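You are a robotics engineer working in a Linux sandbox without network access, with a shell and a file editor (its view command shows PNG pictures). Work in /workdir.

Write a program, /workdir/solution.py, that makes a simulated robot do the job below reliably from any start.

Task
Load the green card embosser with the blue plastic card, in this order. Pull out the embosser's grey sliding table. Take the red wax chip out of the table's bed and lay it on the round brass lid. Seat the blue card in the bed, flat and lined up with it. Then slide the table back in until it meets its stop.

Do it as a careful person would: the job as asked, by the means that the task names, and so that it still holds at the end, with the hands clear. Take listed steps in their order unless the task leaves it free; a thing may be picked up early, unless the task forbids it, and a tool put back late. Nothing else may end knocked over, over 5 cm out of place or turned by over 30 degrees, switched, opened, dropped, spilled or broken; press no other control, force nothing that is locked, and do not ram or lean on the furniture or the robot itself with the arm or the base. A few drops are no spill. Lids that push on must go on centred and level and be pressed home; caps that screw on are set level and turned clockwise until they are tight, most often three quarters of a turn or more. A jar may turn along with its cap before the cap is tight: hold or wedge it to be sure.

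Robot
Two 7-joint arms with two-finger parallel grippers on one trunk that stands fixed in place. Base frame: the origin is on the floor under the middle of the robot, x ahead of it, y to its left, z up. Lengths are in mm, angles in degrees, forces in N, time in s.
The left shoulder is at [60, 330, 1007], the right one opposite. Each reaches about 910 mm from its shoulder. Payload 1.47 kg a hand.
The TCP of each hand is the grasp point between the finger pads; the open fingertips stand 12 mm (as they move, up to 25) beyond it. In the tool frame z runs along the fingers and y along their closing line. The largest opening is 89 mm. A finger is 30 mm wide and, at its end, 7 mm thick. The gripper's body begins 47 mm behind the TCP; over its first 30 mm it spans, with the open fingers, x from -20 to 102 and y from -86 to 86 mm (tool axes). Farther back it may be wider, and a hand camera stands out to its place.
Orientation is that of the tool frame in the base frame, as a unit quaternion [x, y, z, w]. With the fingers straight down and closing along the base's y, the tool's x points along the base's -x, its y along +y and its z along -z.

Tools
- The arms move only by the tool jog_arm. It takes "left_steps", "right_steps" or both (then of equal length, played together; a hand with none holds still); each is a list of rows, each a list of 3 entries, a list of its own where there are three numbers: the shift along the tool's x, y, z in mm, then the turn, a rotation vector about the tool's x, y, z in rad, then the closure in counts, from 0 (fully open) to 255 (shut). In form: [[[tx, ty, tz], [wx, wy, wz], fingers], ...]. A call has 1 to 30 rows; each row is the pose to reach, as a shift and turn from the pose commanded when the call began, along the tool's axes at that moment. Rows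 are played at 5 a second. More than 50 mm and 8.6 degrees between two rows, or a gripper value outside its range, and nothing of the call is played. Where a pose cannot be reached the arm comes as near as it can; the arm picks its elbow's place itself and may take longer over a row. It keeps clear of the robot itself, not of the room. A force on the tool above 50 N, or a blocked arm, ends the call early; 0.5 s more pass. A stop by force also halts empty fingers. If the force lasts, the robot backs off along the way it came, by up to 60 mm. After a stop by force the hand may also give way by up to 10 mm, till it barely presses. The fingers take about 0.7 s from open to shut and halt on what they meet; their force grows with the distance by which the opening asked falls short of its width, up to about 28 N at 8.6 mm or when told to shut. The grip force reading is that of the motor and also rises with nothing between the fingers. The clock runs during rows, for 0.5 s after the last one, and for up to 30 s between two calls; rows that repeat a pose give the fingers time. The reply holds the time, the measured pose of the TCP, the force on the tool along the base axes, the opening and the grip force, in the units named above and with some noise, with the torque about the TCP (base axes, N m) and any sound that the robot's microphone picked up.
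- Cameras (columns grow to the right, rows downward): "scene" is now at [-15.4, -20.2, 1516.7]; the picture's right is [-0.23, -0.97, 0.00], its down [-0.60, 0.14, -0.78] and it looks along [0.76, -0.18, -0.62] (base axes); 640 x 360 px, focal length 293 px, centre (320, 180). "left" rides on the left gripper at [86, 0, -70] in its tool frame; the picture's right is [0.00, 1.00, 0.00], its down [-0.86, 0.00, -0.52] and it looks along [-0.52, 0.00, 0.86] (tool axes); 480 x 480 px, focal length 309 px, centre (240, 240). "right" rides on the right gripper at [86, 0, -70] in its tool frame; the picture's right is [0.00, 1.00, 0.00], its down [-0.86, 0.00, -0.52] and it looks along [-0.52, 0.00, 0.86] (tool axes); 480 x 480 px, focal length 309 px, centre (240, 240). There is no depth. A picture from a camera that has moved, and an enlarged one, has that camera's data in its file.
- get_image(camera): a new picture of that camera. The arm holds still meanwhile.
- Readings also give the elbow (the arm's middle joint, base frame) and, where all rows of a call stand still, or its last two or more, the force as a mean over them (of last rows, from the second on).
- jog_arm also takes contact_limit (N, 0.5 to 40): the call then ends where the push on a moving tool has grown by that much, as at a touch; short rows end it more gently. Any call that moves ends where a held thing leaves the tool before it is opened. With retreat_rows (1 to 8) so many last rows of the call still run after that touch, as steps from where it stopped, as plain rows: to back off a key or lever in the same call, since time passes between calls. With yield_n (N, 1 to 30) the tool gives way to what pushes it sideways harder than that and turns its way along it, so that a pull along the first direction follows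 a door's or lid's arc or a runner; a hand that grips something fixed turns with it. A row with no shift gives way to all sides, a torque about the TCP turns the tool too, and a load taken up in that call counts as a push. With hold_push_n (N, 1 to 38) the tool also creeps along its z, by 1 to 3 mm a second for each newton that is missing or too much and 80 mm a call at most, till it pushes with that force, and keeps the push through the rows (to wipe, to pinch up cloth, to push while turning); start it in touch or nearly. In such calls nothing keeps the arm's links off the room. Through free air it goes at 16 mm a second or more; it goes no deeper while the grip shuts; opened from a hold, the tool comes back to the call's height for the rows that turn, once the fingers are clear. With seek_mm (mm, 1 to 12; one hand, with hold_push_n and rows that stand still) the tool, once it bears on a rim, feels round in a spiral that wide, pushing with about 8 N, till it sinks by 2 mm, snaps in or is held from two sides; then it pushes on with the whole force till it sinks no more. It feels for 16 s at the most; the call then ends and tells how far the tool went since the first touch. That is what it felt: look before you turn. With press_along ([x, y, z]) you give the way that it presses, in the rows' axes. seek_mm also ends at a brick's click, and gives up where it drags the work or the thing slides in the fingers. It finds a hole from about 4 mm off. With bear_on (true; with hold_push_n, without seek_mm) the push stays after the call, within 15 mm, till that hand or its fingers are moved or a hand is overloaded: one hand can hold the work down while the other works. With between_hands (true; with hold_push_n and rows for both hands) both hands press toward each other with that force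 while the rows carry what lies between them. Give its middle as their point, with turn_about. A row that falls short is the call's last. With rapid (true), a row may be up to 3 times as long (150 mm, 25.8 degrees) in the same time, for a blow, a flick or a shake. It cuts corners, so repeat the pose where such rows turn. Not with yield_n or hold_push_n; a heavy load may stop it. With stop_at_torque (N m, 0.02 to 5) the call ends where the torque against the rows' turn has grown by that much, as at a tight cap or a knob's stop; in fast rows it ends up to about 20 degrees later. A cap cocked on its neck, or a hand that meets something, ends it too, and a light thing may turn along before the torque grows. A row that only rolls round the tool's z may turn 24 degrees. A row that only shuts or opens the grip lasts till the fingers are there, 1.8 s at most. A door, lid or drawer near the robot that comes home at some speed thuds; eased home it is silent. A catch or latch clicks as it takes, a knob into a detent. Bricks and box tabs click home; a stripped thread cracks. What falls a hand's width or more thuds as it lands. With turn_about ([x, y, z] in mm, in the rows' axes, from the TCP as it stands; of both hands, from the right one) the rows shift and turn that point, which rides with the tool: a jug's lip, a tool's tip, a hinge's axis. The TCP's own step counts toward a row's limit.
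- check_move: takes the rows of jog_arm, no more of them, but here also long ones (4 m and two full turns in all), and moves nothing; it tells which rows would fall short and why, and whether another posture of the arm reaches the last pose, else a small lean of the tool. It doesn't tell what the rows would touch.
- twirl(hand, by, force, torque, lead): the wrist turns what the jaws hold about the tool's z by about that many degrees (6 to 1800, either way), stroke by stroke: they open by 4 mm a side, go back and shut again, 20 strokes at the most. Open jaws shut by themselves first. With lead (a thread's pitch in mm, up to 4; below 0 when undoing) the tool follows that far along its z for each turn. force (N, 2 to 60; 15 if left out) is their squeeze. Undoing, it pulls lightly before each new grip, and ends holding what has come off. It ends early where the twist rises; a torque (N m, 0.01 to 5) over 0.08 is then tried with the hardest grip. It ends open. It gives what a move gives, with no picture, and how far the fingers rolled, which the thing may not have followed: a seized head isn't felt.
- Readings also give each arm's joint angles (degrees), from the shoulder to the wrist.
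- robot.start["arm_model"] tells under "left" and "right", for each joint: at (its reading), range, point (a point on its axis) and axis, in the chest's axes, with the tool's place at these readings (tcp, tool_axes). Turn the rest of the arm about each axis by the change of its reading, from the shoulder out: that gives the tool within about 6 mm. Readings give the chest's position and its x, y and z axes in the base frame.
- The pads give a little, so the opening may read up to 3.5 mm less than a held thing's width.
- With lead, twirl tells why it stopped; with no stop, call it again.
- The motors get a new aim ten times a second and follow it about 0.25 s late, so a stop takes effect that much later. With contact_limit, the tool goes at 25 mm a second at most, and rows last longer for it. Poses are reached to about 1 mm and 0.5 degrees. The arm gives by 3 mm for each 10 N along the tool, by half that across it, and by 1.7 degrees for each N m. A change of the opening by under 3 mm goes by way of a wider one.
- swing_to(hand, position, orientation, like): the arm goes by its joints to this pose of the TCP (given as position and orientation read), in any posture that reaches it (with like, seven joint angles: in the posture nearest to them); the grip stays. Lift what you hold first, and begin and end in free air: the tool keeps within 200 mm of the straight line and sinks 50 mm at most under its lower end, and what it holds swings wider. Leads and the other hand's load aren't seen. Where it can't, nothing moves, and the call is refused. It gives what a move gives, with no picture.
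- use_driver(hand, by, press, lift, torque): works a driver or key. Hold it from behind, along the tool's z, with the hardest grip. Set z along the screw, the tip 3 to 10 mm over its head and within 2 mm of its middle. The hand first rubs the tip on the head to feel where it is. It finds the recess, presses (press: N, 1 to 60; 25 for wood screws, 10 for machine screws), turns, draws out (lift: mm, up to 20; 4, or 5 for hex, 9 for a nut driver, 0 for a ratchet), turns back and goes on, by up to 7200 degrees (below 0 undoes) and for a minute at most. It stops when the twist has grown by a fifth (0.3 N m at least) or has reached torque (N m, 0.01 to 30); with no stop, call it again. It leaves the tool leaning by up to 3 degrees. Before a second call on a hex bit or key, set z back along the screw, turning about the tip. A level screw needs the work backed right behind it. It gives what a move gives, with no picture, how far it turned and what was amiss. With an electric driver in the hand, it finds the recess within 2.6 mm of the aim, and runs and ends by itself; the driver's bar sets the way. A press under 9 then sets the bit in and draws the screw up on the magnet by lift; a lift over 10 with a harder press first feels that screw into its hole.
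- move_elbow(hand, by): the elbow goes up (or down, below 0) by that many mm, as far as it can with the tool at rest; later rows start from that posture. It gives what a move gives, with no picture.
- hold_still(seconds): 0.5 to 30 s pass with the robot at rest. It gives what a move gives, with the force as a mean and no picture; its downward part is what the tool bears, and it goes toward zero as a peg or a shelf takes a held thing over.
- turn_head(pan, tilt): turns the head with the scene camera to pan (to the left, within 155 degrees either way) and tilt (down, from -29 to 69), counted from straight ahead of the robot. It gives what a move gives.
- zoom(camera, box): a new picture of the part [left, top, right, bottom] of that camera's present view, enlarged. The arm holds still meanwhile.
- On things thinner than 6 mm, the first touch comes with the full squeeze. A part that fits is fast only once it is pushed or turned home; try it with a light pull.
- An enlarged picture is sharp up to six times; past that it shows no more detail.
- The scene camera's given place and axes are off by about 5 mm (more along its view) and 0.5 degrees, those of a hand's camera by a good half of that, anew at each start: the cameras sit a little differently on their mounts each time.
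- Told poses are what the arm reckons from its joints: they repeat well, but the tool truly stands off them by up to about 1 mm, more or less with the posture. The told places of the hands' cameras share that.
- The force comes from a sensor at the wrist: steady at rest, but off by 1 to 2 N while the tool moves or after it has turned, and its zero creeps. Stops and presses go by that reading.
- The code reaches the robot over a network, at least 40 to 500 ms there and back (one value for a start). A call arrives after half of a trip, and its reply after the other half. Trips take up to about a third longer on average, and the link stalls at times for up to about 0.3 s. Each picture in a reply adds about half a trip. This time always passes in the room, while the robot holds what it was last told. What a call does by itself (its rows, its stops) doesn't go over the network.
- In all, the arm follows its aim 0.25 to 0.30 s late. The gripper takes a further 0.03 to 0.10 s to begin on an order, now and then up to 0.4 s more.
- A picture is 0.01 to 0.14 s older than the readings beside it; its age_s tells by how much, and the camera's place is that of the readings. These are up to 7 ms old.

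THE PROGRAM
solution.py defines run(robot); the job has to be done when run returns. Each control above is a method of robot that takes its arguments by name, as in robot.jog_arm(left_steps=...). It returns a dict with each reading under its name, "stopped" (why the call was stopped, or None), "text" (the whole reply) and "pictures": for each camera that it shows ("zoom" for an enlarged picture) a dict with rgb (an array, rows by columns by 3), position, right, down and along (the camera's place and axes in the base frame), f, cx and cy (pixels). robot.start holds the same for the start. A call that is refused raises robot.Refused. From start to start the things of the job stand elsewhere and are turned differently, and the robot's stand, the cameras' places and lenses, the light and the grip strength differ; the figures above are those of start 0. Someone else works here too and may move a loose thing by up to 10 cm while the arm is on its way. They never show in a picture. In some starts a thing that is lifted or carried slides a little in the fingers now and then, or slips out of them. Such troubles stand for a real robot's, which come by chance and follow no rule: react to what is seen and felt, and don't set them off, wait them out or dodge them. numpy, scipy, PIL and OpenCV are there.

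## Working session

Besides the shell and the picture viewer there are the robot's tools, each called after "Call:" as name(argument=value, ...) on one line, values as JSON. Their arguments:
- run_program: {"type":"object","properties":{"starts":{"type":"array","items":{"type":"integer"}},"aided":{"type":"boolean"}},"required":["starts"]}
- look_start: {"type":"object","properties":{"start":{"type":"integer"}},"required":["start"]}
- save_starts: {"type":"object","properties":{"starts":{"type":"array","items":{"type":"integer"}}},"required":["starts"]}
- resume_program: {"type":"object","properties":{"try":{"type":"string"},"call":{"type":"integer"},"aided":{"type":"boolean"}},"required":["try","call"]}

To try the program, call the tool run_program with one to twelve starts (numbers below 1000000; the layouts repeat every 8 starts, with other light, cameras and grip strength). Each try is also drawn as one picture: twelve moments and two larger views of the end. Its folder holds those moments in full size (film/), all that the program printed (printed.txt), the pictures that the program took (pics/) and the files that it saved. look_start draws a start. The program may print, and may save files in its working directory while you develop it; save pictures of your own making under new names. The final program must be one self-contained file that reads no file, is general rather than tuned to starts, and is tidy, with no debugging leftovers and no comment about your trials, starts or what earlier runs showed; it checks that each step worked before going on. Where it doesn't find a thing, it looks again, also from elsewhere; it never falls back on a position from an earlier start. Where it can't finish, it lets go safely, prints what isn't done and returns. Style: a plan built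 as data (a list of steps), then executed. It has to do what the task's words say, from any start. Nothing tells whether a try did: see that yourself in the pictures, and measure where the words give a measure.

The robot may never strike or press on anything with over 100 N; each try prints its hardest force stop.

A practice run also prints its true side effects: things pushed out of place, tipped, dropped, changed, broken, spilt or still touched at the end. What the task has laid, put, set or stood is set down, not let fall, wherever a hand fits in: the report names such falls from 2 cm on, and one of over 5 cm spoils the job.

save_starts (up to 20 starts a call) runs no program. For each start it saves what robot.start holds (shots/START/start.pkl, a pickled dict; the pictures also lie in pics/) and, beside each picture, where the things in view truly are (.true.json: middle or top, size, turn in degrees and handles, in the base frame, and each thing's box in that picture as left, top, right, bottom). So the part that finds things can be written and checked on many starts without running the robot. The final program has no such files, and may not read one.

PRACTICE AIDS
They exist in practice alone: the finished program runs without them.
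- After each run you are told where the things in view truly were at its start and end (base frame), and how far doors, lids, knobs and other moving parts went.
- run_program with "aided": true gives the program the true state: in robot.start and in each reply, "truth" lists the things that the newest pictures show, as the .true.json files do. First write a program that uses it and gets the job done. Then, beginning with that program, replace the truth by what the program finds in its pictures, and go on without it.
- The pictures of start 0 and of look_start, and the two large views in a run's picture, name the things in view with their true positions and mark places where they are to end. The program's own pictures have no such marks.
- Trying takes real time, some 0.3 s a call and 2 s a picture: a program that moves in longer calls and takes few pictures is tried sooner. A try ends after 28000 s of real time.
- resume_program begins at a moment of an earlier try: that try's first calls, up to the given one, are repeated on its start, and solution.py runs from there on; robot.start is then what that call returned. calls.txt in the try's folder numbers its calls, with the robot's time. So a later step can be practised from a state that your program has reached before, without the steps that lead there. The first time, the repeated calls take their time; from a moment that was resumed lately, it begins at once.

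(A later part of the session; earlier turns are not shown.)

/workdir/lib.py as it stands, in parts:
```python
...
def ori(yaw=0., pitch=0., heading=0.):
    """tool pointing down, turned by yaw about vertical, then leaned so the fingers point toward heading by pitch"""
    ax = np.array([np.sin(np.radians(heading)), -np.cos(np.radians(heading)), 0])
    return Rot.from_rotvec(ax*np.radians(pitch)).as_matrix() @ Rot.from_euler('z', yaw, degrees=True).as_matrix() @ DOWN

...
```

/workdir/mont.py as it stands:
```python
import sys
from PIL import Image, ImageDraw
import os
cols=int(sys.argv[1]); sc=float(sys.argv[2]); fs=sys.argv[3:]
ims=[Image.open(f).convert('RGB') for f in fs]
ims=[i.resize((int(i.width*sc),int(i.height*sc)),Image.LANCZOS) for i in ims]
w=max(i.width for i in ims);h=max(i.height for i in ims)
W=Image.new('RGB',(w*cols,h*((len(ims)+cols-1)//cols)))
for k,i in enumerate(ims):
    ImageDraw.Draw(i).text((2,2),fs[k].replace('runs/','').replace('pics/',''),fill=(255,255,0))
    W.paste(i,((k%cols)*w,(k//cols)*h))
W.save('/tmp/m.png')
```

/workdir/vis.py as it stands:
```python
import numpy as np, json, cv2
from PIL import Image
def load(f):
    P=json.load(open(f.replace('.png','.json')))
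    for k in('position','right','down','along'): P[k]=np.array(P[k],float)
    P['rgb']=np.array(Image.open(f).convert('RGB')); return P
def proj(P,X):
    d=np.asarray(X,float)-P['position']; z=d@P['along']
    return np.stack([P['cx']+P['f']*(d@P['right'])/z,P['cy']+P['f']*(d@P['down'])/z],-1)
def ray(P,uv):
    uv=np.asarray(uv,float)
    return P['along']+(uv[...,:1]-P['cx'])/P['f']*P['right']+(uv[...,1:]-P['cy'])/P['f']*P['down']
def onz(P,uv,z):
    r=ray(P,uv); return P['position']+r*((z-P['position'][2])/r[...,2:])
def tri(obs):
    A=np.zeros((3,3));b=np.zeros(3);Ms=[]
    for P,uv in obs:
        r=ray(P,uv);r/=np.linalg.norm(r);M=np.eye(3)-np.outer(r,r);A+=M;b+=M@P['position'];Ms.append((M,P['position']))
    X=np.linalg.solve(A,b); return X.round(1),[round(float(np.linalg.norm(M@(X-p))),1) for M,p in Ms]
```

Call:
run_program(starts=[3], aided=true)

```text
start 3: the program ran to its end; ended at 50 s after 37 calls; force stops 0; side effects: none; picture: runs/004_start3/film.png
truly, at the start (base frame, mm): card embosser table middle [865.0, 20.0, 917.0], slid to 0.0 (shut 0.0, open 95.0); dye chip middle [870.0, 20.0, 930.0], turned 0.0 degrees; brass lid middle [710.0, -130.0, 905.0], turned 0.0 degrees; prepaid gift card middle [760.0, -230.0, 924.0], turned 0.0 degrees; card embosser bed top [870.0, 20.0, 924.0], turned -90.0 degrees
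truly, at the end (base frame, mm): card embosser table middle [865.0, 20.0, 917.0], slid to 0.0 (shut 0.0, open 95.0); dye chip middle [870.0, 20.0, 930.0], turned 0.0 degrees; brass lid middle [710.0, -130.0, 905.0], turned 0.0 degrees; prepaid gift card middle [760.0, -230.0, 924.0], turned 0.0 degrees; card embosser bed top [870.0, 20.0, 924.0], turned -90.0 degrees; card embosser lever middle [869.0, -22.0, 1154.0], turned to -0.0 degrees (shut 0.0, open 60.0); card embosser ram middle [870.0, 20.0, 1003.0], slid to 0.0 (shut 0.0, open 35.0); cork stopper middle [760.0, -230.0, 912.0], turned 0.0 degrees; blank gift card middle [720.0, 260.0, 900.0], turned -86.0 degrees
truly, parts that move: card embosser table slides from 0 (shut) to 95 (open) mm: 0 at the start, 0 to 0 on the way, 0 at the end; card embosser lever turns from 0 (shut) to 60 (open) degrees: -0 at the start, -0 to -0 on the way, -0 at the end; card embosser ram slides from 0 (shut) to 35 (open) mm: 0 at the start, 0 to 0 on the way, 0 at the end
3.4, -28.9, -10.5, 104.4, -5.2, 104.1, -17.1]
left_elbow: [-36.1, 344.8, 1288.9]
right_position: [505.0, -0.8, 1131.7]
right_orientation: [0.993, 0.007, -0.117, 0.0]
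right_wrist_force: [-5.3, -4.1, -0.8]
right_mean force: [-5.2, -3.88, -0.69]
right_torque: [0.6, -0.75, -0.12]
right_gripper_width: 0.0
right_grasp_force: 22.8
right_joint angles: [36.2, 43.3, -13.1, 24.7, 17.6, 123.9, 33.2]
right_elbow: [258.9, -199.1, 1184.9]
right joints allow a turn about the tool's z of: [140.0, -210.0]
chest position: [0.2, 0.0, 1006.8]
chest axes: [[1.0, 0.0, 0.0], [0.0, 1.0, 0.0], [0.0, 0.0, 1.0]]
head pan, tilt: [0.0, 40.0]
right to [ 520.    0. 1100.] err [-15.2  -1.4  31.8] [  0.1 -26.6   0.6] F [-3.5, -2.3, -0.8] w 54.4 0.0 stop None q [33.8, 41.5, -3.6, 27.7, 10.8, 122.1, -55.0] t 47.7
{'stopped': None, 'text': 'right hand would fall short: row 2 (row 2: the arm is stretched; short by 599.0 mm and 0.0 degrees; no clear posture reaches the last pose from here)', 'right hand would fall short': 'row 2 (row 2: the arm is stretched; short by 599.0 mm and 0.0 degrees; no clear posture reaches the last pose from here)', 'truth': [{'name': 'card embosser table', 'centre': [865.0, 20.0, 917.0], 'handles': [[793.0, 20.0, 926.0]], 'moves': 'slides', 'axis': [-1.0, 0.0, 0.0], 'now': 0.0, 'shut_open': [0.0, 95.0]}, {'name': 'dye chip', 'centre': [870.0, 20.0, 930.0], 'size': [32.0, 22.0, 13.0], 'yaw': 0.0, 'tilt': 0, 'foot_top_z': [924.0, 937.0]}, {'name': 'brass lid', 'centre': [710.0, -130.0, 905.0], 'size': [78.0, 78.0, 11.0], 'yaw': 0.0, 'tilt': 0, 'foot_top_z': [900.0, 911.0]}, {'name': 'prepaid gift card', 'centre': [760.0, -230.0, 924.0], 'size': [86.0, 54.0, 1.0], 'yaw': 0.0, 'tilt': 0, 'foot_top_z': [924.0, 925.0]}, {'name': 'card embosser bed', 'top': [870.0, 20.0, 924.0], 'size': [108.0, 84.0], 'yaw': -90.0}, {'name': 'card embosser lever', 'centre': [869.0, -22.0, 1154.0], 'handles': [[850.0, -23.0, 1232.0]], 'moves': 'turns', 'axis': [0.0, -1.0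, 0.0], 'pivot': [890.0, -23.0, 1075.0], 'now': -0.0, 'shut_open': [0.0, 60.0]}, {'name': 'card embosser ram', 'centre': [870.0, 20.0, 1003.0], 'moves': 'slides', 'axis': [0.0, 0.0, -1.0], 'now': 0.0, 'shut_open': [0.0, 35.0]}, {'name': 'cork stopper', 'centre': [760.0, -230.0, 912.0], 'size': [32.0, 32.0, 24.0], 'yaw': 0.0, 'tilt': 0, 'foot_top_z': [900.0, 924.0]}, {'name': 'blank gift card', 'centre': [720.0, 260.0, 900.0], 'size': [90.0, 60.0, 1.0], 'yaw': -86.0, 'tilt': 0, 'foot_top_z': [900.0, 901.0]}], 'pictures': {}}
```

```bash
cd /workdir; grep " to \[" runs/004_start3/printed.txt; ls runs/004_start3/pics/*.png | xargs -n1 basename | tr '\n' ' '; Z=($(ls runs/004_start3/pics/*zoom.png)); python3 mont.py 2 1 ${Z[0]} ${Z[9]} ${Z[1]} ${Z[4]} ${Z[7]} ${Z[10]}
```

```text
left to [ 350.  350. 1200.] err [-0.6 -0.2 -0.5] [-0.1 -0.1  0.2] F [1.7, 1.3, 3.4] w 88.8 0.0 stop None q [25.4, -31.9, -17.3, 105.2, -9.3, 105.2, -81.8] t 3.4
left to [ 350.  400. 1200.] err [ 0.2  0.1 -0.3] [ 0.   0.  -0.1] F [1.8, 1.8, 4.9] w 88.8 0.1 stop None q [3.4, -28.9, -10.5, 104.4, -5.2, 104.1, -17.1] t 6.8
right to [ 450. -100. 1150.] err [0.1 0.2 1.3] [-0.2 -0.  -0. ] F [-3.3, -2.6, -0.1] w 88.8 0.1 stop None q [54.9, -2.8, -23.4, 89.5, -1.2, 93.1, -58.5] t 10.4
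right to [ 500.    0. 1150.] err [0.1 0.2 0.6] [-0.1  0.2  0.1] F [-4.9, -4.1, 0.1] w 88.8 0.0 stop None q [56.5, 22.2, -29.4, 59.8, 10.9, 100.6, 29.8] t 14.0
right to [ 520.    0. 1100.] err [-14.8  -0.8  31.6] [  0.2 -26.7   0.8] F [-5.4, -4.0, -0.5] w 88.8 0.0 stop None q [36.1, 43.3, -13.1, 24.6, 17.6, 123.9, 33.3] t 17.4
right to [ 520.    0. 1100.] err [-15.   -0.8  31.7] [  0.3 -26.6   0.8] F [-4.9, -4.1, -0.4] w 88.8 0.1 stop None q [36.2, 43.3, -13.1, 24.7, 17.6, 123.9, 33.2] t 20.5
right to [ 520.    0. 1100.] err [-15.   -0.8  31.7] [  0.3 -26.6   0.8] F [-5.0, -4.0, -0.5] w 74.8 0.1 stop None q [36.2, 43.3, -13.1, 24.7, 17.6, 123.9, 33.2] t 23.9
right to [ 520.    0. 1100.] err [-15.   -0.8  31.7] [  0.3 -26.6   0.8] F [-5.1, -3.8, -0.5] w 64.8 0.1 stop None q [36.2, 43.3, -13.1, 24.7, 17.6, 123.9, 33.2] t 27.0
right to [ 520.    0. 1100.] err [-15.   -0.8  31.7] [  0.3 -26.6   0.8] F [-5.1, -3.8, -0.6] w 54.0 0.0 stop None q [36.2, 43.3, -13.1, 24.7, 17.6, 123.9, 33.2] t 30.1
right to [ 520.    0. 1100.] err [-15.   -0.8  31.7] [  0.3 -26.6   0.8] F [-5.0, -4.0, -0.5] w 36.8 0.2 stop None q [36.2, 43.3, -13.1, 24.7, 17.6, 123.9, 33.2] t 33.3
right to [ 520.    0. 1100.] err [-15.   -0.8  31.7] [  0.3 -26.6   0.8] F [-5.1, -3.9, -0.4] w 18.8 0.1 stop None q [36.2, 43.3, -13.1, 24.7, 17.6, 123.9, 33.2] t 36.4
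right to [ 520.    0. 1100.] err [-15.   -0.8  31.7] [  0.3 -26.6   0.8] F [-5.1, -3.9, -0.6] w 10.0 0.1 stop None q [36.2, 43.3, -13.1, 24.7, 17.6, 123.9, 33.2] t 39.6
right to [ 520.    0. 1100.] err [-15.   -0.8  31.7] [  0.3 -26.6   0.8] F [-5.3, -4.1, -0.8] w 0.0 22.8 stop None q [36.2, 43.3, -13.1, 24.7, 17.6, 123.9, 33.2] t 42.7
right to [ 520.    0. 1100.] err [-15.2  -1.4  31.8] [  0.1 -26.6   0.6] F [-3.5, -2.3, -0.8] w 54.4 0.0 stop None q [33.8, 41.5, -3.6, 27.7, 10.8, 122.1, -55.0] t 47.7
000_left.png 000_right.png 000_scene.png 009_scene.png 010_zoom.png 012_zoom.png 013_right.png 016_zoom.png 017_right.png 019_zoom.png 020_right.png 023_zoom.png 024_right.png 026_zoom.png 027_right.png 030_zoom.png 031_right.png 033_zoom.png 034_right.png 037_zoom.png 038_right.png 041_scene.png 042_zoom.png 043_zoom.png 
```

View /tmp/m.png

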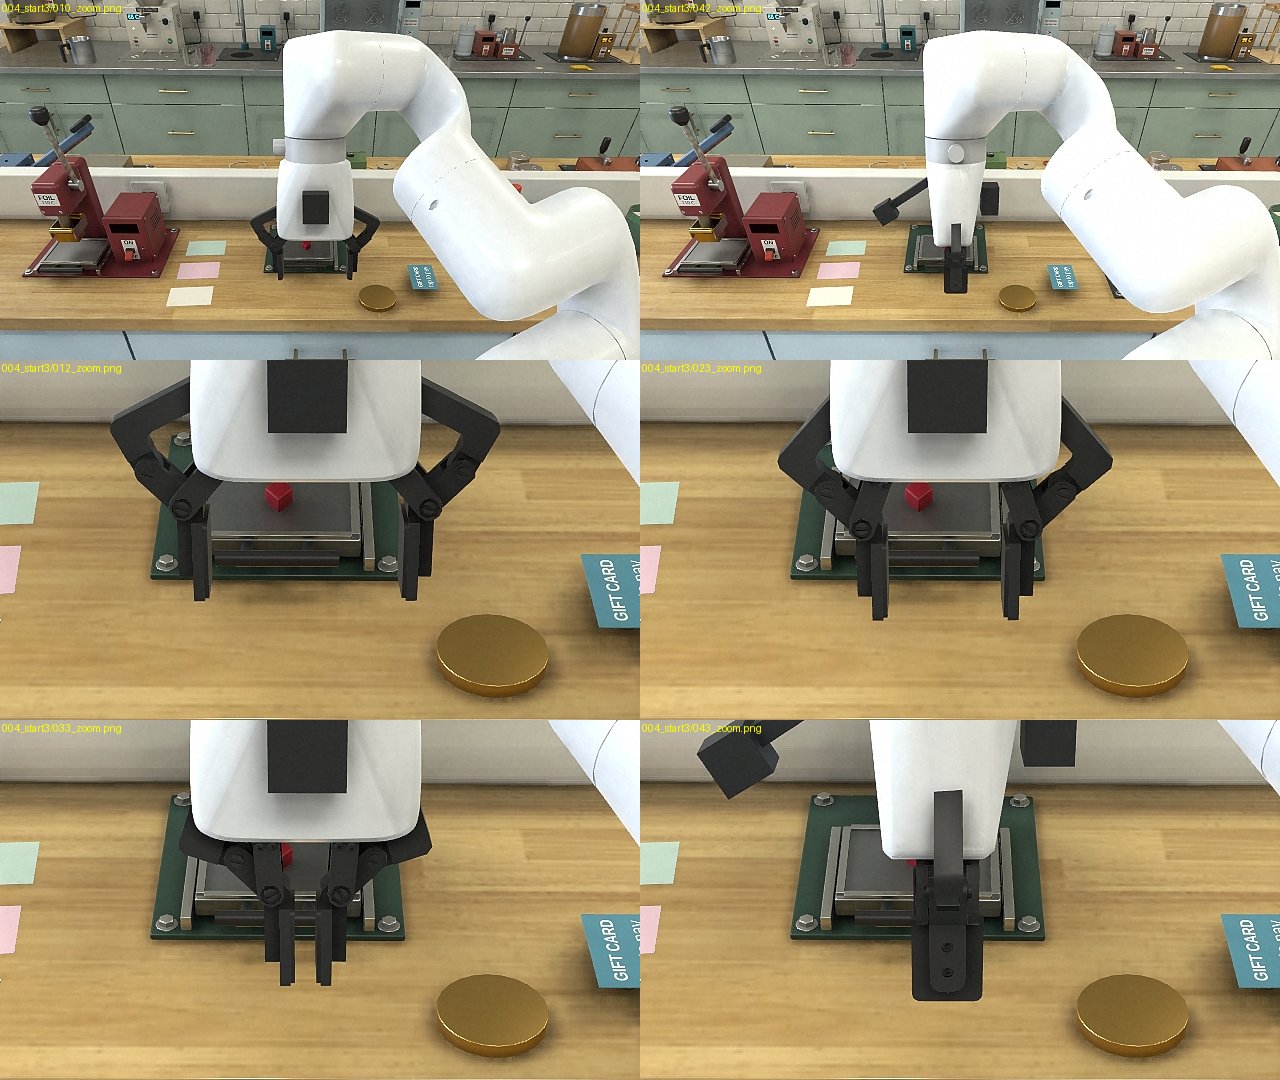

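```bash
cd /workdir; python3 - <<'E'
from vis import *
from scipy.spatial.transform import Rotation as Rot
d='runs/004_start3/pics/'
p=np.array([505,-0.8,1131.7]);R=Rot.from_quat([0.993, 0.007, -0.117, 0.0]).as_matrix()
def tool(P,uv,axis,val,p=p,R=R):
    o=R.T@(P['position']-p); r=R.T@ray(P,uv); return (o+r*(val-o[axis])/r[axis]).round(1)
a=load(d+'012_zoom.png');b=load(d+'023_zoom.png');c=load(d+'033_zoom.png');w=load(d+'010_zoom.png')
print('open tip',tool(a,(403,240),0,-15),tool(a,(417,240),0,-15),'back step',tool(a,(430,215),0,-8),'knuckle',tool(a,(500,65),0,-6),'pivot',tool(a,(441,148),0,-12))
print('54 tip',tool(b,(367,259),0,-15),tool(b,(379,259),0,-15),'knuckle',tool(b,(473,100),0,-6),'pivot',tool(b,(402,168),0,-12))
print('10 tip',tool(c,(318,265),0,-15),'knuckle',tool(c,(432,125),0,-6))
print('body low',tool(a,(420,100),0,-20),'box',tool(a,(347,72),0,-62),tool(w,(328,196),0,-62),'body top',tool(w,(351,168),0,-20),'flange',tool(w,(341,140),0,0),'plug',tool(w,(273,146),0,0),'top',tool(w,(284,38),0,0))
R2=Rot.from_rotvec(np.array([0,-26.6,0.6])*np.pi/180).as_matrix()
import lib
R2=R2@lib.ori(-90,-40)
s=load(d+'043_zoom.png');w=load(d+'042_zoom.png')
for n,P,uv,v in [('pad',s,(273,280),33),('pad',s,(343,280),33),('body',s,(245,138),50),('body',s,(355,138),50),('box',s,(435,47),15),('box',s,(381,47),15),('cam',s,(57,32),12),('cam',s,(88,78),12),('cam',s,(132,50),12),('bodytop',w,(285,168),30),('bodytop',w,(343,168),30)]:
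    print(n,tool(P,uv,1,v*np.sign((R2.T@(P['position']-p))[1]),p,R2))
E
python3 mont.py 3 1 runs/004_start3/pics/0{13,24,34}_right.png
```

```text
open tip [-15.   37.5  10.5] [-15.   44.   10.6] back step [-8.  50.4  1. ] knuckle [ -6.   79.4 -70.8] pivot [-12.   53.8 -33.9]
54 tip [-15.   20.8  20.2] [-15.   26.4  20.3] knuckle [ -6.   68.1 -54.6] pivot [-12.   36.3 -24.3]
10 tip [-15.   -2.3  23.2] knuckle [ -6.   50.  -42.8]
body low [-20.   42.8 -59.4] box [-62.    9.1 -85.4] [ -62.     7.7 -119.6] body top [ -20.    37.3 -144. ] flange [   0.    25.4 -174.5] plug [   0.   -59.8 -167.6] top [   0.   -41.6 -285.2]
pad [ 23.1 -33.   22. ]
pad [ -9.1 -33.   22.3]
body [ 33.  -50.  -53.2]
body [-13.5 -50.  -52.8]
box [-49.4 -15.  -81.8]
box [-25.8 -15.  -82. ]
cam [115.4 -12.  -88.8]
cam [103.6 -12.  -68. ]
cam [ 83.3 -12.  -80.5]
bodytop [  43.3  -30.  -146.3]
bodytop [ -27.3  -30.  -145.8]
```

View /tmp/m.png

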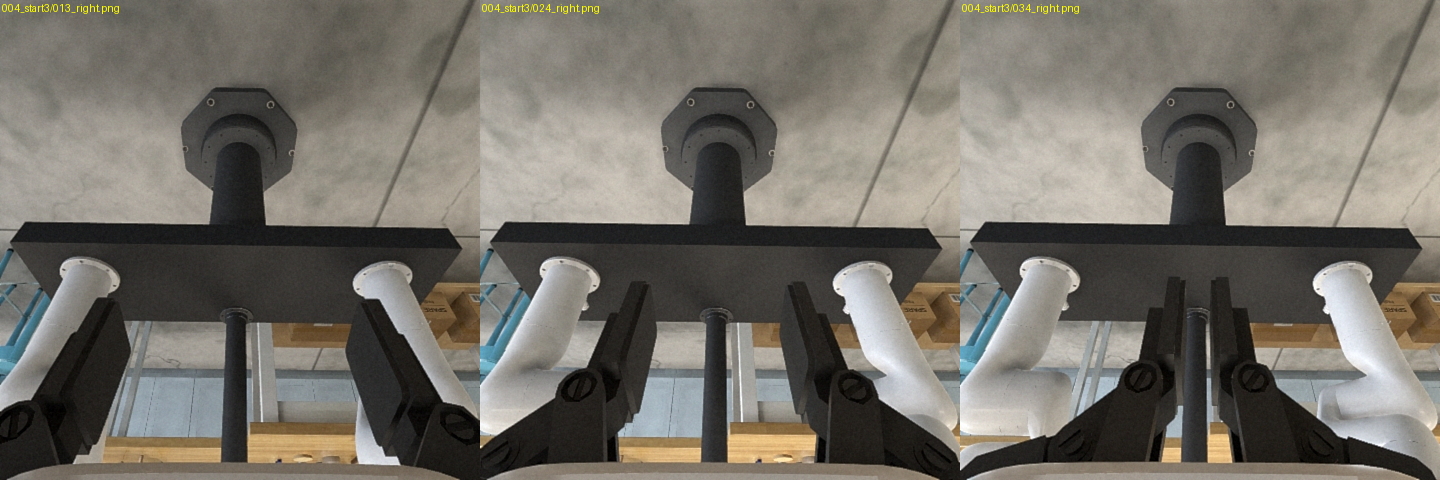

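```bash
cd /workdir; python3 - <<'E'
import numpy as np
from scipy.spatial.transform import Rotation as Rot
S={'L':np.array([60,330,1007.]),'R':np.array([60,-330,1007.])}
def frame(head,lean,tilt=0):
    # camera toward heading, fingers lean toward heading
    B=np.array([[1.,0,0],[0,-1,0],[0,0,-1]])
    return Rot.from_euler('z',head,degrees=True).as_matrix()@Rot.from_euler('x',tilt,degrees=True).as_matrix()@Rot.from_euler('y',-lean,degrees=True).as_matrix()@B
def need(h,P,R,off):
    tcp=P-R@off; z=R[:,2]; v=S[h]-(tcp-247*z); a=v@z; r=np.linalg.norm(v-a*z); return round(np.hypot(a,r-76))
for name,E in [('A',(820,170)),('B',(770,120)),('C',(870,20))]:
    E=np.array([*E,924.]); print('stand',name)
    off=np.array([-12,0,18])
    for h in 'LR':
        print(' ',h,'card pick lean',[(l,need(h,E+[-110,-250,0],frame(0,l),off)) for l in (0,15,25,35,45)])
        hd=-90 if h=='L' else 90
        for t in (0,5,10,15):
            print(' ',h,'bed tilt',t,[(l,need(h,E+[-95,0,8],frame(hd,l,t*(1 if h=='L' else -1)),off)) for l in (0,15,25,35,45,55)])
        print(' ',h,'chip',[(hd,l,need(h,E+[-95,0,6],frame(hd,l),off)) for hd in (-34.5,34.5) for l in (0,15,25,35)])
        print(' ',h,'lid',[(hd,l,need(h,E+[-160,-150,-6],frame(hd,l),off)) for hd in (-34.5,34.5) for l in (0,15,25,35)])
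        print(' ',h,'handle',[(l,need(h,E+[-77,0,2],frame(0,l),np.array([0,0,18]))) for l in (15,25,30,35,45)])
E
```

```text
stand A
  L card pick lean [(0, 726), (15, 666), (25, 629), (35, 595), (45, 566)]
  L bed tilt 0 [(0, 640), (15, 624), (25, 614), (35, 607), (45, 601), (55, 597)]
  L bed tilt 5 [(0, 616), (15, 601), (25, 593), (35, 587), (45, 584), (55, 583)]
  L bed tilt 10 [(0, 593), (15, 578), (25, 571), (35, 567), (45, 566), (55, 568)]
  L bed tilt 15 [(0, 571), (15, 556), (25, 550), (35, 548), (45, 549), (55, 554)]
  L chip [(-34.5, 0, 647), (-34.5, 15, 581), (-34.5, 25, 539), (-34.5, 35, 500), (34.5, 0, 644), (34.5, 15, 597), (34.5, 25, 567), (34.5, 35, 541)]
  L lid [(-34.5, 0, 636), (-34.5, 15, 566), (-34.5, 25, 521), (-34.5, 35, 481), (34.5, 0, 630), (34.5, 15, 597), (34.5, 25, 577), (34.5, 35, 560)]
  L handle [(15, 583), (25, 539), (30, 519), (35, 500), (45, 468)]
  R card pick lean [(0, 657), (15, 591), (25, 549), (35, 511), (45, 479)]
  R bed tilt 0 [(0, 787), (15, 744), (25, 718), (35, 694), (45, 674), (55, 657)]
  R bed tilt 5 [(0, 768), (15, 726), (25, 700), (35, 678), (45, 660), (55, 646)]
  R bed tilt 10 [(0, 749), (15, 707), (25, 683), (35, 662), (45, 646), (55, 634)]
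  R bed tilt 15 [(0, 731), (15, 689), (25, 666), (35, 647), (45, 633), (55, 624)]
  R chip [(-34.5, 0, 783), (-34.5, 15, 761), (-34.5, 25, 747), (-34.5, 35, 736), (34.5, 0, 791), (34.5, 15, 720), (34.5, 25, 676), (34.5, 35, 636)]
  R lid [(-34.5, 0, 648), (-34.5, 15, 618), (-34.5, 25, 601), (-34.5, 35, 585), (34.5, 0, 655), (34.5, 15, 584), (34.5, 25, 539), (34.5, 35, 499)]
  R handle [(15, 735), (25, 700), (30, 684), (35, 669), (45, 643)]
stand B
  L card pick lean [(0, 713), (15, 657), (25, 622), (35, 590), (45, 563)]
  L bed tilt 0 [(0, 608), (15, 586), (25, 573), (35, 561), (45, 552), (55, 545)]
  L bed tilt 5 [(0, 586), (15, 563), (25, 551), (35, 542), (45, 535), (55, 531)]
  L bed tilt 10 [(0, 563), (15, 541), (25, 530), (35, 522), (45, 518), (55, 517)]
  L bed tilt 15 [(0, 541), (15, 519), (25, 509), (35, 503), (45, 501), (55, 503)]
  L chip [(-34.5, 0, 615), (-34.5, 15, 546), (-34.5, 25, 503), (-34.5, 35, 463), (34.5, 0, 611), (34.5, 15, 569), (34.5, 25, 543), (34.5, 35, 519)]
  L lid [(-34.5, 0, 619), (-34.5, 15, 548), (-34.5, 25, 503), (-34.5, 35, 462), (34.5, 0, 612), (34.5, 15, 585), (34.5, 25, 570), (34.5, 35, 556)]
  L handle [(15, 551), (25, 509), (30, 489), (35, 470), (45, 439)]
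  R card pick lean [(0, 596), (15, 529), (25, 486), (35, 447), (45, 413)]
  R bed tilt 0 [(0, 719), (15, 677), (25, 651), (35, 628), (45, 608), (55, 592)]
  R bed tilt 5 [(0, 700), (15, 658), (25, 633), (35, 611), (45, 593), (55, 580)]
  R bed tilt 10 [(0, 681), (15, 639), (25, 615), (35, 595), (45, 579), (55, 568)]
  R bed tilt 15 [(0, 662), (15, 621), (25, 598), (35, 579), (45, 566), (55, 557)]
  R chip [(-34.5, 0, 715), (-34.5, 15, 692), (-34.5, 25, 678), (-34.5, 35, 666), (34.5, 0, 723), (34.5, 15, 652), (34.5, 25, 608), (34.5, 35, 567)]
  R lid [(-34.5, 0, 583), (-34.5, 15, 552), (-34.5, 25, 533), (-34.5, 35, 516), (34.5, 0, 589), (34.5, 15, 519), (34.5, 25, 474), (34.5, 35, 433)]
  R handle [(15, 667), (25, 631), (30, 615), (35, 599), (45, 572)]
stand C
  L card pick lean [(0, 850), (15, 795), (25, 760), (35, 730), (45, 703)]
  L bed tilt 0 [(0, 733), (15, 705), (25, 688), (35, 673), (45, 661), (55, 651)]
  L bed tilt 5 [(0, 711), (15, 684), (25, 668), (35, 655), (45, 644), (55, 638)]
  L bed tilt 10 [(0, 690), (15, 663), (25, 648), (35, 636), (45, 628), (55, 624)]
  L bed tilt 15 [(0, 669), (15, 642), (25, 628), (35, 618), (45, 612), (55, 611)]
  L chip [(-34.5, 0, 739), (-34.5, 15, 670), (-34.5, 25, 626), (-34.5, 35, 587), (34.5, 0, 734), (34.5, 15, 697), (34.5, 25, 674), (34.5, 35, 653)]
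  L lid [(-34.5, 0, 753), (-34.5, 15, 683), (-34.5, 25, 638), (-34.5, 35, 599), (34.5, 0, 746), (34.5, 15, 722), (34.5, 25, 707), (34.5, 35, 695)]
  L handle [(15, 678), (25, 637), (30, 619), (35, 601), (45, 571)]
  R card pick lean [(0, 668), (15, 598), (25, 554), (35, 513), (45, 480)]
  R bed tilt 0 [(0, 750), (15, 719), (25, 700), (35, 683), (45, 669), (55, 658)]
  R bed tilt 5 [(0, 728), (15, 698), (25, 680), (35, 665), (45, 653), (55, 645)]
  R bed tilt 10 [(0, 707), (15, 677), (25, 660), (35, 647), (45, 637), (55, 632)]
  R bed tilt 15 [(0, 687), (15, 657), (25, 641), (35, 629), (45, 622), (55, 619)]
  R chip [(-34.5, 0, 750), (-34.5, 15, 715), (-34.5, 25, 694), (-34.5, 35, 675), (34.5, 0, 756), (34.5, 15, 686), (34.5, 25, 642), (34.5, 35, 602)]
  R lid [(-34.5, 0, 636), (-34.5, 15, 593), (-34.5, 25, 566), (-34.5, 35, 541), (34.5, 0, 640), (34.5, 15, 573), (34.5, 25, 530), (34.5, 35, 491)]
  R handle [(15, 695), (25, 656), (30, 637), (35, 620), (45, 591)]
```

```bash
cd /workdir; cat > lib.py <<'E'
import numpy as np, pickle
from scipy.spatial.transform import Rotation as Rot
FLIP = np.diag([1.,-1,-1])
def frame(a):
    return Rot.from_euler('ZXY',[a[0],a[2],-a[1]],degrees=True).as_matrix()@FLIP
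def tipz(w): return np.sqrt(55**2-(w/2-9)**2)-30.04
def cnt(w): return int(round(np.clip(255*(1-w/89),0,255)))
class Arm:
    def __init__(s, robot, hand):
        s.r, s.h = robot, hand
        s.last = robot.start; s.a=np.array([-90. if hand=='left' else 90,0,0])
        s.sync(); s.w = 89
    def sync(s):
        s.p = np.array(s.last[s.h+'_position'], float)
        h,t,l = Rot.from_matrix(Rot.from_quat(s.last[s.h+'_orientation']).as_matrix()@FLIP).as_euler('ZXY',degrees=True)
        s.a=np.array([s.a[0]+(h-s.a[0]+180)%360-180,-l,t])
    def move(s, p=None, a=None, w=None, mm=40, deg=7.5, hold=0, **kw):
        p = s.p if p is None else np.array(p, float); a = s.a if a is None else np.array(a,float); w = s.w if w is None else w
        n = max(1, int(np.ceil(max(np.linalg.norm(p-s.p)/mm, np.linalg.norm(a-s.a)/deg))))
        if n+hold > 30:
            s.move((s.p+p)/2, (s.a+a)/2, w, mm, deg, **kw)
            if s.last['stopped']: return s.last
            return s.move(p, a, w, mm, deg, hold, **kw)
        R=frame(s.a)
        rows=[[(R.T@(p-s.p)*k/n).tolist(), Rot.from_matrix(R.T@frame(s.a+(a-s.a)*k/n)).as_rotvec().tolist(), cnt(w)] for k in range(1,n+1)]
        rows += [rows[-1]]*hold
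        s.last = s.r.jog_arm(**{s.h+'_steps': rows}, **kw)
        s.p, s.a, s.w = p, a, w
        m = np.array(s.last[s.h+'_position'])
        e = np.degrees(Rot.from_matrix(Rot.from_quat(s.last[s.h+'_orientation']).as_matrix() @ frame(a).T).as_rotvec())
        print(s.h[0], 'to', p.round(1), 'err', (m-p).round(1), e.round(1), 'F', s.last[s.h+'_wrist_force'], 'w', s.last[s.h+'_gripper_width'], s.last[s.h+'_grasp_force'], 'q', np.round(s.last[s.h+'_joint angles']).astype(int), 't', s.last['clock'], s.last['stopped'] or '', {k:v for k,v in s.last.items() if 'sound' in k or 'heard' in k} or '')
        if s.last['stopped']: s.sync()
        return s.last
    def at(s, X, a, off, **kw):
        return s.move(np.array(X)-frame(a)@np.array(off,float), a, **kw)
def px(P, X):
    d = np.array(X)-P['position']; z = d@P['along']
    return P['cx']+P['f']*(d@P['right'])/z, P['cy']+P['f']*(d@P['down'])/z, z
T={}
def shot(robot, cam, X=None, size=200):
    r=robot.get_image(camera=cam); P = r['pictures'][cam]
    for t in r.get('truth',[]): T[t['name']]=t
    if X is not None:
        u,v,z = px(P,X); h = max(40, P['f']*size/2/z); H,W=P['rgb'].shape[:2]; hh=h*H/W
        u=np.clip(u,h,W-h); v=np.clip(v,hh,H-hh)
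        robot.zoom(camera=cam, box=[int(u-h),int(v-hh),int(u+h),int(v+hh)])
E
cat > ex1.py <<'E'
def run(robot):
    L, Rr = Arm(robot,'left'), Arm(robot,'right')
    for t in robot.start['truth']: T[t['name']]=t
    E=np.array(T['card embosser bed']['top']); Z=np.array([0,0,1.]); far=E[0]>850
    def show(n): print('   TRUE',{k:v for k,v in T[n].items() if k in('name','centre','yaw','tilt','now')})
    L.move([400,330,1150],[0,30,0]); Rr.move([400,-330,1150],[0,30,0])
    robot.turn_head(pan=0,tilt=38); shot(robot,'scene',E,500)
    L.move(E+[-130,0,130],[0,35,0]); shot(robot,'left',E,260)
    H=E+[-77,0,2]; a=[-90,0,32]; off=[0,0,tipz(11)-6]; d=frame(a)[:,2]
    L.at(H-d*70,a,off); shot(robot,'left')
    L.at(H-d*25,a,off,w=26,hold=2)
    L.at(H,a,off,mm=5,contact_limit=8); shot(robot,'left')
    L.move(w=0,hold=2)
    L.at(H+[-50,0,0],a,off,mm=5,contact_limit=15)
    r=L.at(H+[-102,0,0],a,off,mm=3,contact_limit=12); print(r['text'])
    L.move(hold=2)
    L.move(w=26,hold=1)
    L.move(L.p-d*70); shot(robot,'left'); show('card embosser table')
    B=E+[-95,0,0]
    L.move(B+[-30,0,110],[0,40,0],w=89); shot(robot,'left',B,200)
    A=L; a=[-34.5,30,0]
    if far:
        L.move([400,330,1150],[0,30,0]); A=Rr; a=[34.5,32,0]
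    C=np.array(T['dye chip']['centre']); show('dye chip')
    off=[-15,0,tipz(18)]; f=np.array([np.cos(np.radians(a[0])),np.sin(np.radians(a[0])),0])
    G=C-f*3; G[2]=E[2]+1.5
    A.at(G+Z*100-f*20,a,off,w=40); A.at(G+Z*40,a,off); shot(robot,A.h,C,80)
    A.at(G,a,off,mm=5,contact_limit=6)
    A.move(w=10,hold=2); shot(robot,A.h)
    A.at(G+Z*30,a,off,mm=10); shot(robot,A.h); show('dye chip'); show('brass lid')
    D=np.array(T['brass lid']['centre'])-f*3; D[2]=911
    A.at(D+Z*40,a,off,mm=20); shot(robot,A.h); show('brass lid')
    D=np.array(T['brass lid']['centre'])-f*3; D[2]=911
    A.at(D+Z*10,a,off,mm=10)
    A.at(D-Z*3,a,off,mm=1.5,contact_limit=3)
    A.move(w=40,hold=1)
    A.at(D+Z*80,a,off); shot(robot,A.h); show('dye chip')
    shot(robot,'scene')
    K=np.array(T['prepaid gift card']['centre']); lean=45 if far else 32; tilt=-11 if far else 0
    a=[0,lean,0]; off=[-15,0,tipz(54)]
    A.at(K+Z*80,a,off,w=89); shot(robot,A.h,K,130); show('prepaid gift card')
    K=np.array(T['prepaid gift card']['centre'])
    A.at(K+Z*20,a,off,w=66)
    A.at(K-Z*5.5,a,off,mm=5,contact_limit=6)
    A.move(w=58); A.move(w=48,hold=2); shot(robot,A.h); show('prepaid gift card')
    A.at(K+Z*30,a,off,mm=10); shot(robot,A.h); show('prepaid gift card')
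    a=[90 if far else -90,lean,tilt]
    A.at(B+[-50,0,35],a,off,mm=20)
    A.at(B+[0,0,25],a,off,mm=15); shot(robot,A.h); show('prepaid gift card')
    A.at(B+[0,0,-3],a,off,mm=2,contact_limit=3); shot(robot,A.h); show('prepaid gift card'); shot(robot,'scene',B,400)
    A.move(A.p+Z*.7)
    A.move(w=60,hold=1); shot(robot,A.h); show('prepaid gift card')
    A.at(B+[0,0,30],a,off,mm=10); shot(robot,A.h)
    A.at(B+[-80,0,80],a,off)
    if far: Rr.move([400,-330,1150],[0,30,0])
    a=[-90,0,32]; off=[0,0,tipz(11)-6]; H=H+[-T['card embosser table']['now'],0,0]
    L.at(H-d*70,a,off,w=26); shot(robot,'left')
    L.at(H-d*25,a,off); L.at(H,a,off,mm=5,contact_limit=8); L.move(w=0,hold=2)
    L.at(H+[85,0,0],a,off,mm=5,contact_limit=15)
    L.at(H+[102,0,0],a,off,mm=1.5,contact_limit=8)
    L.move(w=26,hold=1); L.move(L.p-d*70); shot(robot,'left'); show('card embosser table'); show('prepaid gift card')
    L.move(E+[-130,0,130],[0,35,0],w=89); shot(robot,'left',E,260)
    L.move([400,330,1150],[0,30,0])
E
cat lib.py ex1.py > solution.py
```

```text
(no output)
```

Call:
run_program(starts=[0,2], aided=true)

```text
start 0: the program ran to its end; ended at 109 s after 77 calls; force stops 0; side effects: none; picture: runs/005_start0/film.png
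truly, at the start (base frame, mm): card embosser table middle [815.0, 170.0, 917.0], slid to 0.0 (shut 0.0, open 95.0); dye chip middle [820.0, 170.0, 930.0], turned 0.0 degrees; brass lid middle [660.0, 20.0, 905.0], turned 0.0 degrees; prepaid gift card middle [710.0, -80.0, 924.0], turned 0.0 degrees; card embosser bed top [820.0, 170.0, 924.0], turned -90.0 degrees
truly, at the end (base frame, mm): card embosser table middle [815.0, 170.0, 917.0], slid to -0.0 (shut 0.0, open 95.0); dye chip middle [660.0, 19.0, 917.0], turned -1.0 degrees; brass lid middle [660.0, 20.0, 905.0], turned 0.0 degrees; prepaid gift card middle [817.0, 170.0, 924.0], turned -90.0 degrees; card embosser bed top [820.0, 170.0, 924.0], turned -90.0 degrees; blank gift card middle [670.0, 410.0, 900.0], turned -86.0 degrees; jar labeller crank middle [736.0, -428.0, 978.0], turned to 0.0 degrees (shut 0.0, open 360.0); jar labeller chuck middle [770.0, -300.0, 957.0], turned to 0.0 degrees (shut 0.0, open 360.0); blank gift card middle [760.0, 410.0, 900.0], turned -86.0 degrees
truly, parts that move: card embosser table slides from 0 (shut) to 95 (open) mm: 0 at the start, 0 to 95 on the way, -0 at the end; jar labeller crank turns from 0 (shut) to 360 (open) degrees: 0 at the start, 0 to 0 on the way, 0 at the end; jar labeller chuck turns from 0 (shut) to 360 (open) degrees: 0 at the start, 0 to 0 on the way, 0 at the end; card embosser ram slides from 0 (shut) to 35 (open) mm: 0 at the start, 0 to 0 on the way, 0 at the end; card embosser lever turns from 0 (shut) to 60 (open) degrees: -0 at the start, -0 to -0 on the way, -0 at the end; card cupboard drawer slides from 0 (shut) to 234 (open) mm: 0 at the start, 0 to 0 on the way, 0 at the end; jar labeller wheel turns from 0 (shut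) to 360 (open) degrees: -0 at the start, -0 to -0 on the way, -0 at the end; jar labeller roller slides from 0 (shut) to 30 (open) mm: 0 at the start, 0 to 0 on the way, 0 at the end
anded pose now lies on the row's line, as far along as the tool got 
   TRUE {'name': 'prepaid gift card', 'centre': [723.0, 170.0, 948.0], 'yaw': -90.0, 'tilt': 0}
l to [722.6 168.9 969.7] err [ 0.6  0.6 -0.9] [-0.2  0.2 -0. ] F [-10.2, 1.5, -2.5] w 54.0 15.0 q [-21  50  46  62  -2  72 -79] t 78.9  
l to [722.6 168.9 969.7] err [-0.8  0.2 -2.8] [-0.2  0.   0.2] F [-5.0, -0.3, -3.6] w 59.8 0.0 q [-22  50  46  63  -2  71 -79] t 81.1  
   TRUE {'name': 'prepaid gift card', 'centre': [722.0, 170.0, 924.0], 'yaw': -90.0, 'tilt': 0}
l to [725.  168.9 980.5] err [ -3.7   0.4 -12.2] [-0.2  1.3  0.5] F [-15.3, 2.2, -14.3] w 57.6 0.0 q [-21  50  46  62  -2  73 -78] t 82.4  
l to [ 645.   168.9 1030.5] err [1.8 1.3 1.6] [ 0.2 -0.2 -0.3] F [0.0, 0.2, 0.0] w 60.5 0.1 q [-35  32  53  84   7  69 -80] t 84.1  
l to [ 600.9  170.  1001.3] err [1.6 1.1 0.6] [ 0.2  0.2 -0.4] F [-0.1, 0.1, 0.0] w 26.3 0.0 q [-35  -2  53 124 -18  27 -58] t 86.4  
l to [624.8 170.  963.2] err [2.3 0.9 0.5] [ 0.3 -0.2 -0.3] F [0.0, -0.1, -0.1] w 26.3 0.0 q [-32  10  49 121 -38  26 -44] t 87.7  
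l to [638. 170. 942.] err [1.2 0.8 0.4] [ 0.3 -0.2 -0.3] F [0.2, 0.2, -0.1] w 26.3 0.0 q [-28  15  46 119 -46  25 -39] t 89.4  
l to [638. 170. 942.] err [ 1.8  0.9 -0.6] [ 0.2 -0.   0. ] F [0.0, -0.9, -2.3] w 11.9 27.8 q [-28  15  45 119 -46  26 -39] t 91.8  
l to [723. 170. 942.] err [ 2.3  0.9 -0.3] [0.2 0.1 0.1] F [-0.8, -1.4, -3.1] w 11.9 28.4 q [-20  32  42  98 -52  35 -41] t 95.9  
l to [740. 170. 942.] err [-6.7  0.7 -0.6] [0.2 0.2 0. ] F [-2.6, -0.2, 0.0] w 11.9 27.8 q [-20  33  41  96 -51  36 -42] t 98.3 stopped in row 9 (left hand): the force on the tool changed by as much as was asked; the commanded pose now lies on the row's line, as far along as the tool got {'heard': 'thud'}
l to [733.3 170.7 941.4] err [ 0.2 -0.1  1.7] [-0.  -0.2 -0.4] F [-0.2, 0.0, -0.2] w 26.3 0.1 q [-20  33  42  96 -51  35 -43] t 100.4  
l to [ 696.2  170.7 1000.8] err [-1.1  0.   0.8] [-0.1 -0.3 -0.5] F [-0.1, -0.1, -0.1] w 26.3 0.0 q [-27  22  48 102 -42  37 -47] t 101.7  
   TRUE {'name': 'card embosser table', 'centre': [815.0, 170.0, 917.0], 'now': -0.0}
   TRUE {'name': 'prepaid gift card', 'centre': [817.0, 170.0, 924.0], 'yaw': -90.0, 'tilt': 0}
l to [ 690.  170. 1054.] err [-0.8  0.3  1.9] [-0.3 -0.3 -0.1] F [0.1, -0.1, 0.1] w 88.9 0.1 q [-16  13  35 103 -28  35  35] t 105.5  
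l to [ 400.  330. 1150.] err [-0.9  1.7 -0.2] [-0.2 -0.4 -0.1] F [-0.1, 0.1, 0.5] w 88.9 0.0 q [-15 -51   8 138  12  63 -10] t 108.5

start 2: the program ran to its end; ended at 135 s after 79 calls; force stops 0; side effects: none; picture: runs/005_start2/film.png
truly, at the start (base frame, mm): card embosser table middle [865.0, 20.0, 917.0], slid to 0.0 (shut 0.0, open 95.0); dye chip middle [870.0, 20.0, 930.0], turned 0.0 degrees; brass lid middle [710.0, -130.0, 905.0], turned 0.0 degrees; prepaid gift card middle [760.0, -230.0, 924.0], turned 0.0 degrees; card embosser bed top [870.0, 20.0, 924.0], turned -90.0 degrees
truly, at the end (base frame, mm): card embosser table middle [865.0, 20.0, 917.0], slid to 0.1 (shut 0.0, open 95.0); dye chip middle [711.0, -130.0, 917.0], turned 0.0 degrees; brass lid middle [710.0, -130.0, 905.0], turned 0.0 degrees; prepaid gift card middle [869.0, 20.0, 924.0], turned 90.0 degrees; card embosser bed top [870.0, 20.0, 924.0], turned -90.0 degrees; blank gift card middle [720.0, 260.0, 900.0], turned -86.0 degrees; cork stopper middle [760.0, -230.0, 912.0], turned 0.0 degrees
truly, parts that move: card embosser table slides from 0 (shut) to 95 (open) mm: 0 at the start, 0 to 95 on the way, 0.1 at the end; card embosser ram slides from 0 (shut) to 35 (open) mm: 0 at the start, 0 to 0 on the way, 0 at the end; card embosser lever turns from 0 (shut) to 60 (open) degrees: -0 at the start, -0 to -0 on the way, -0 at the end; card cupboard drawer slides from 0 (shut) to 234 (open) mm: 0 at the start, 0 to 0 on the way, 0 at the end; foil press power switch turns from -22 (shut) to 22 (open) degrees: -22 at the start, -22 to -22 on the way, -22 at the end; jar labeller chuck turns from 0 (shut) to 360 (open) degrees: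 0 at the start, 0 to 0 on the way, 0 at the end; jar labeller wheel turns from 0 (shut) to 360 (open) degrees: -0 at the start, -0 to -0 on the way, -0 at the end; jar labeller roller slides from 0 (shut) to 30 (open) mm: 0 at the start, 0 to 0 on the way, 0 at the end
tre': [773.0, 20.0, 937.0], 'yaw': 90.0, 'tilt': 12}
r to [770.3  15.  956.1] err [ 0.   0.  -0.6] [-0. -0. -0.] F [0.3, -0.1, 1.1] w 54.0 20.2 q [ -5  67  56  48 -11  54 -77] t 97.3  
r to [770.3  15.  956.1] err [-0.1  0.  -0.7] [-0. -0. -0.] F [0.3, -0.3, 0.3] w 60.0 0.2 q [ -5  67  56  48 -11  54 -77] t 98.8  
   TRUE {'name': 'prepaid gift card', 'centre': [774.0, 20.0, 924.0], 'yaw': 90.0, 'tilt': 0}
r to [770.   15.1 979.6] err [-0.9  0.3  0.6] [-0.3 -0.2  0.3] F [-0.1, -0.1, 0.1] w 60.0 0.1 q [ -3  66  56  44 -11  58 -76] t 100.7  
r to [ 690.    15.1 1029.6] err [-1.  -0.3 -0.3] [-0.3 -0.2  0.3] F [0.2, 0.3, 0.6] w 60.0 0.0 q [-21  48  63  79  -6  46 -71] t 102.7  
r to [ 400. -330. 1150.] err [ 0.9 -0.3  1.4] [-0.2  0.1  0.2] F [0.3, -0.2, -0.1] w 60.0 0.0 q [-141   55  159  136  -30   70   25] t 106.9  
l to [ 650.9   20.  1001.3] err [-1.2 -1.9 -1. ] [ 0.3  0.2 -0.2] F [-0.1, 0.2, -0.1] w 25.6 0.0 q [ 30  20   2  97 -27  39 -41] t 110.8  
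l to [674.8  20.  963.2] err [-0.8 -1.5 -0.6] [ 0.3  0.2 -0.1] F [0.0, 0.0, 0.2] w 25.6 0.0 q [ 29  26   1  94 -28  36 -41] t 112.6  
l to [688.  20. 942.] err [-1.  -1.4  0.3] [ 0.3  0.1 -0.1] F [0.2, 0.1, 0.0] w 26.0 0.1 q [ 28  29   1  92 -29  34 -40] t 114.5  
l to [688.  20. 942.] err [ 0.2 -1.4  1.8] [ 0.1 -0.1 -0.1] F [2.9, -0.9, 1.0] w 12.0 26.1 q [ 28  29   1  92 -29  34 -40] t 116.3  
l to [773.  20. 942.] err [-1.6 -1.6  1.9] [0.3 0.2 0.1] F [-1.0, 1.7, 3.0] w 12.0 25.6 q [ 25  46   3  66 -24  42 -50] t 120.6  
l to [790.  20. 942.] err [-6.8 -1.2  1.5] [0.3 0.3 0.1] F [-0.2, 0.9, 2.5] w 12.0 25.6 q [ 24  49   3  60 -23  44 -51] t 123.7 stopped in row 11 (left hand): the force on the tool changed by as much as was asked; the commanded pose now lies on the row's line, as far along as the tool got 
l to [783.2  18.8 943.5] err [ 0.  -1.2 -1.8] [ 0. -0. -0.] F [0.1, 0.1, 0.0] w 25.6 0.0 q [ 24  49   3  60 -23  44 -51] t 125.1  
l to [ 746.1   18.8 1002.9] err [-0.8 -0.7 -3.7] [ 0. -0. -0.] F [0.5, 0.2, -0.4] w 25.6 0.1 q [ 25  38   4  70 -24  46 -50] t 126.3  
   TRUE {'name': 'card embosser table', 'centre': [865.0, 20.0, 917.0], 'now': 0.1}
   TRUE {'name': 'prepaid gift card', 'centre': [869.0, 20.0, 924.0], 'yaw': 90.0, 'tilt': 0}
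l to [ 740.   20. 1054.] err [ 0.1  0.8 -2.4] [-0.4 -0.2  0. ] F [-0.8, 0.8, -0.4] w 88.8 0.1 q [ 36  33 -11  71 -13  45  35] t 130.4  
l to [ 400.  330. 1150.] err [ 0.4  1.8 -4.6] [-0.5 -0.1 -0.3] F [-0.9, 0.9, -0.4] w 88.8 0.1 q [ 28 -53 -17 138 -22  65  19] t 134.7
```

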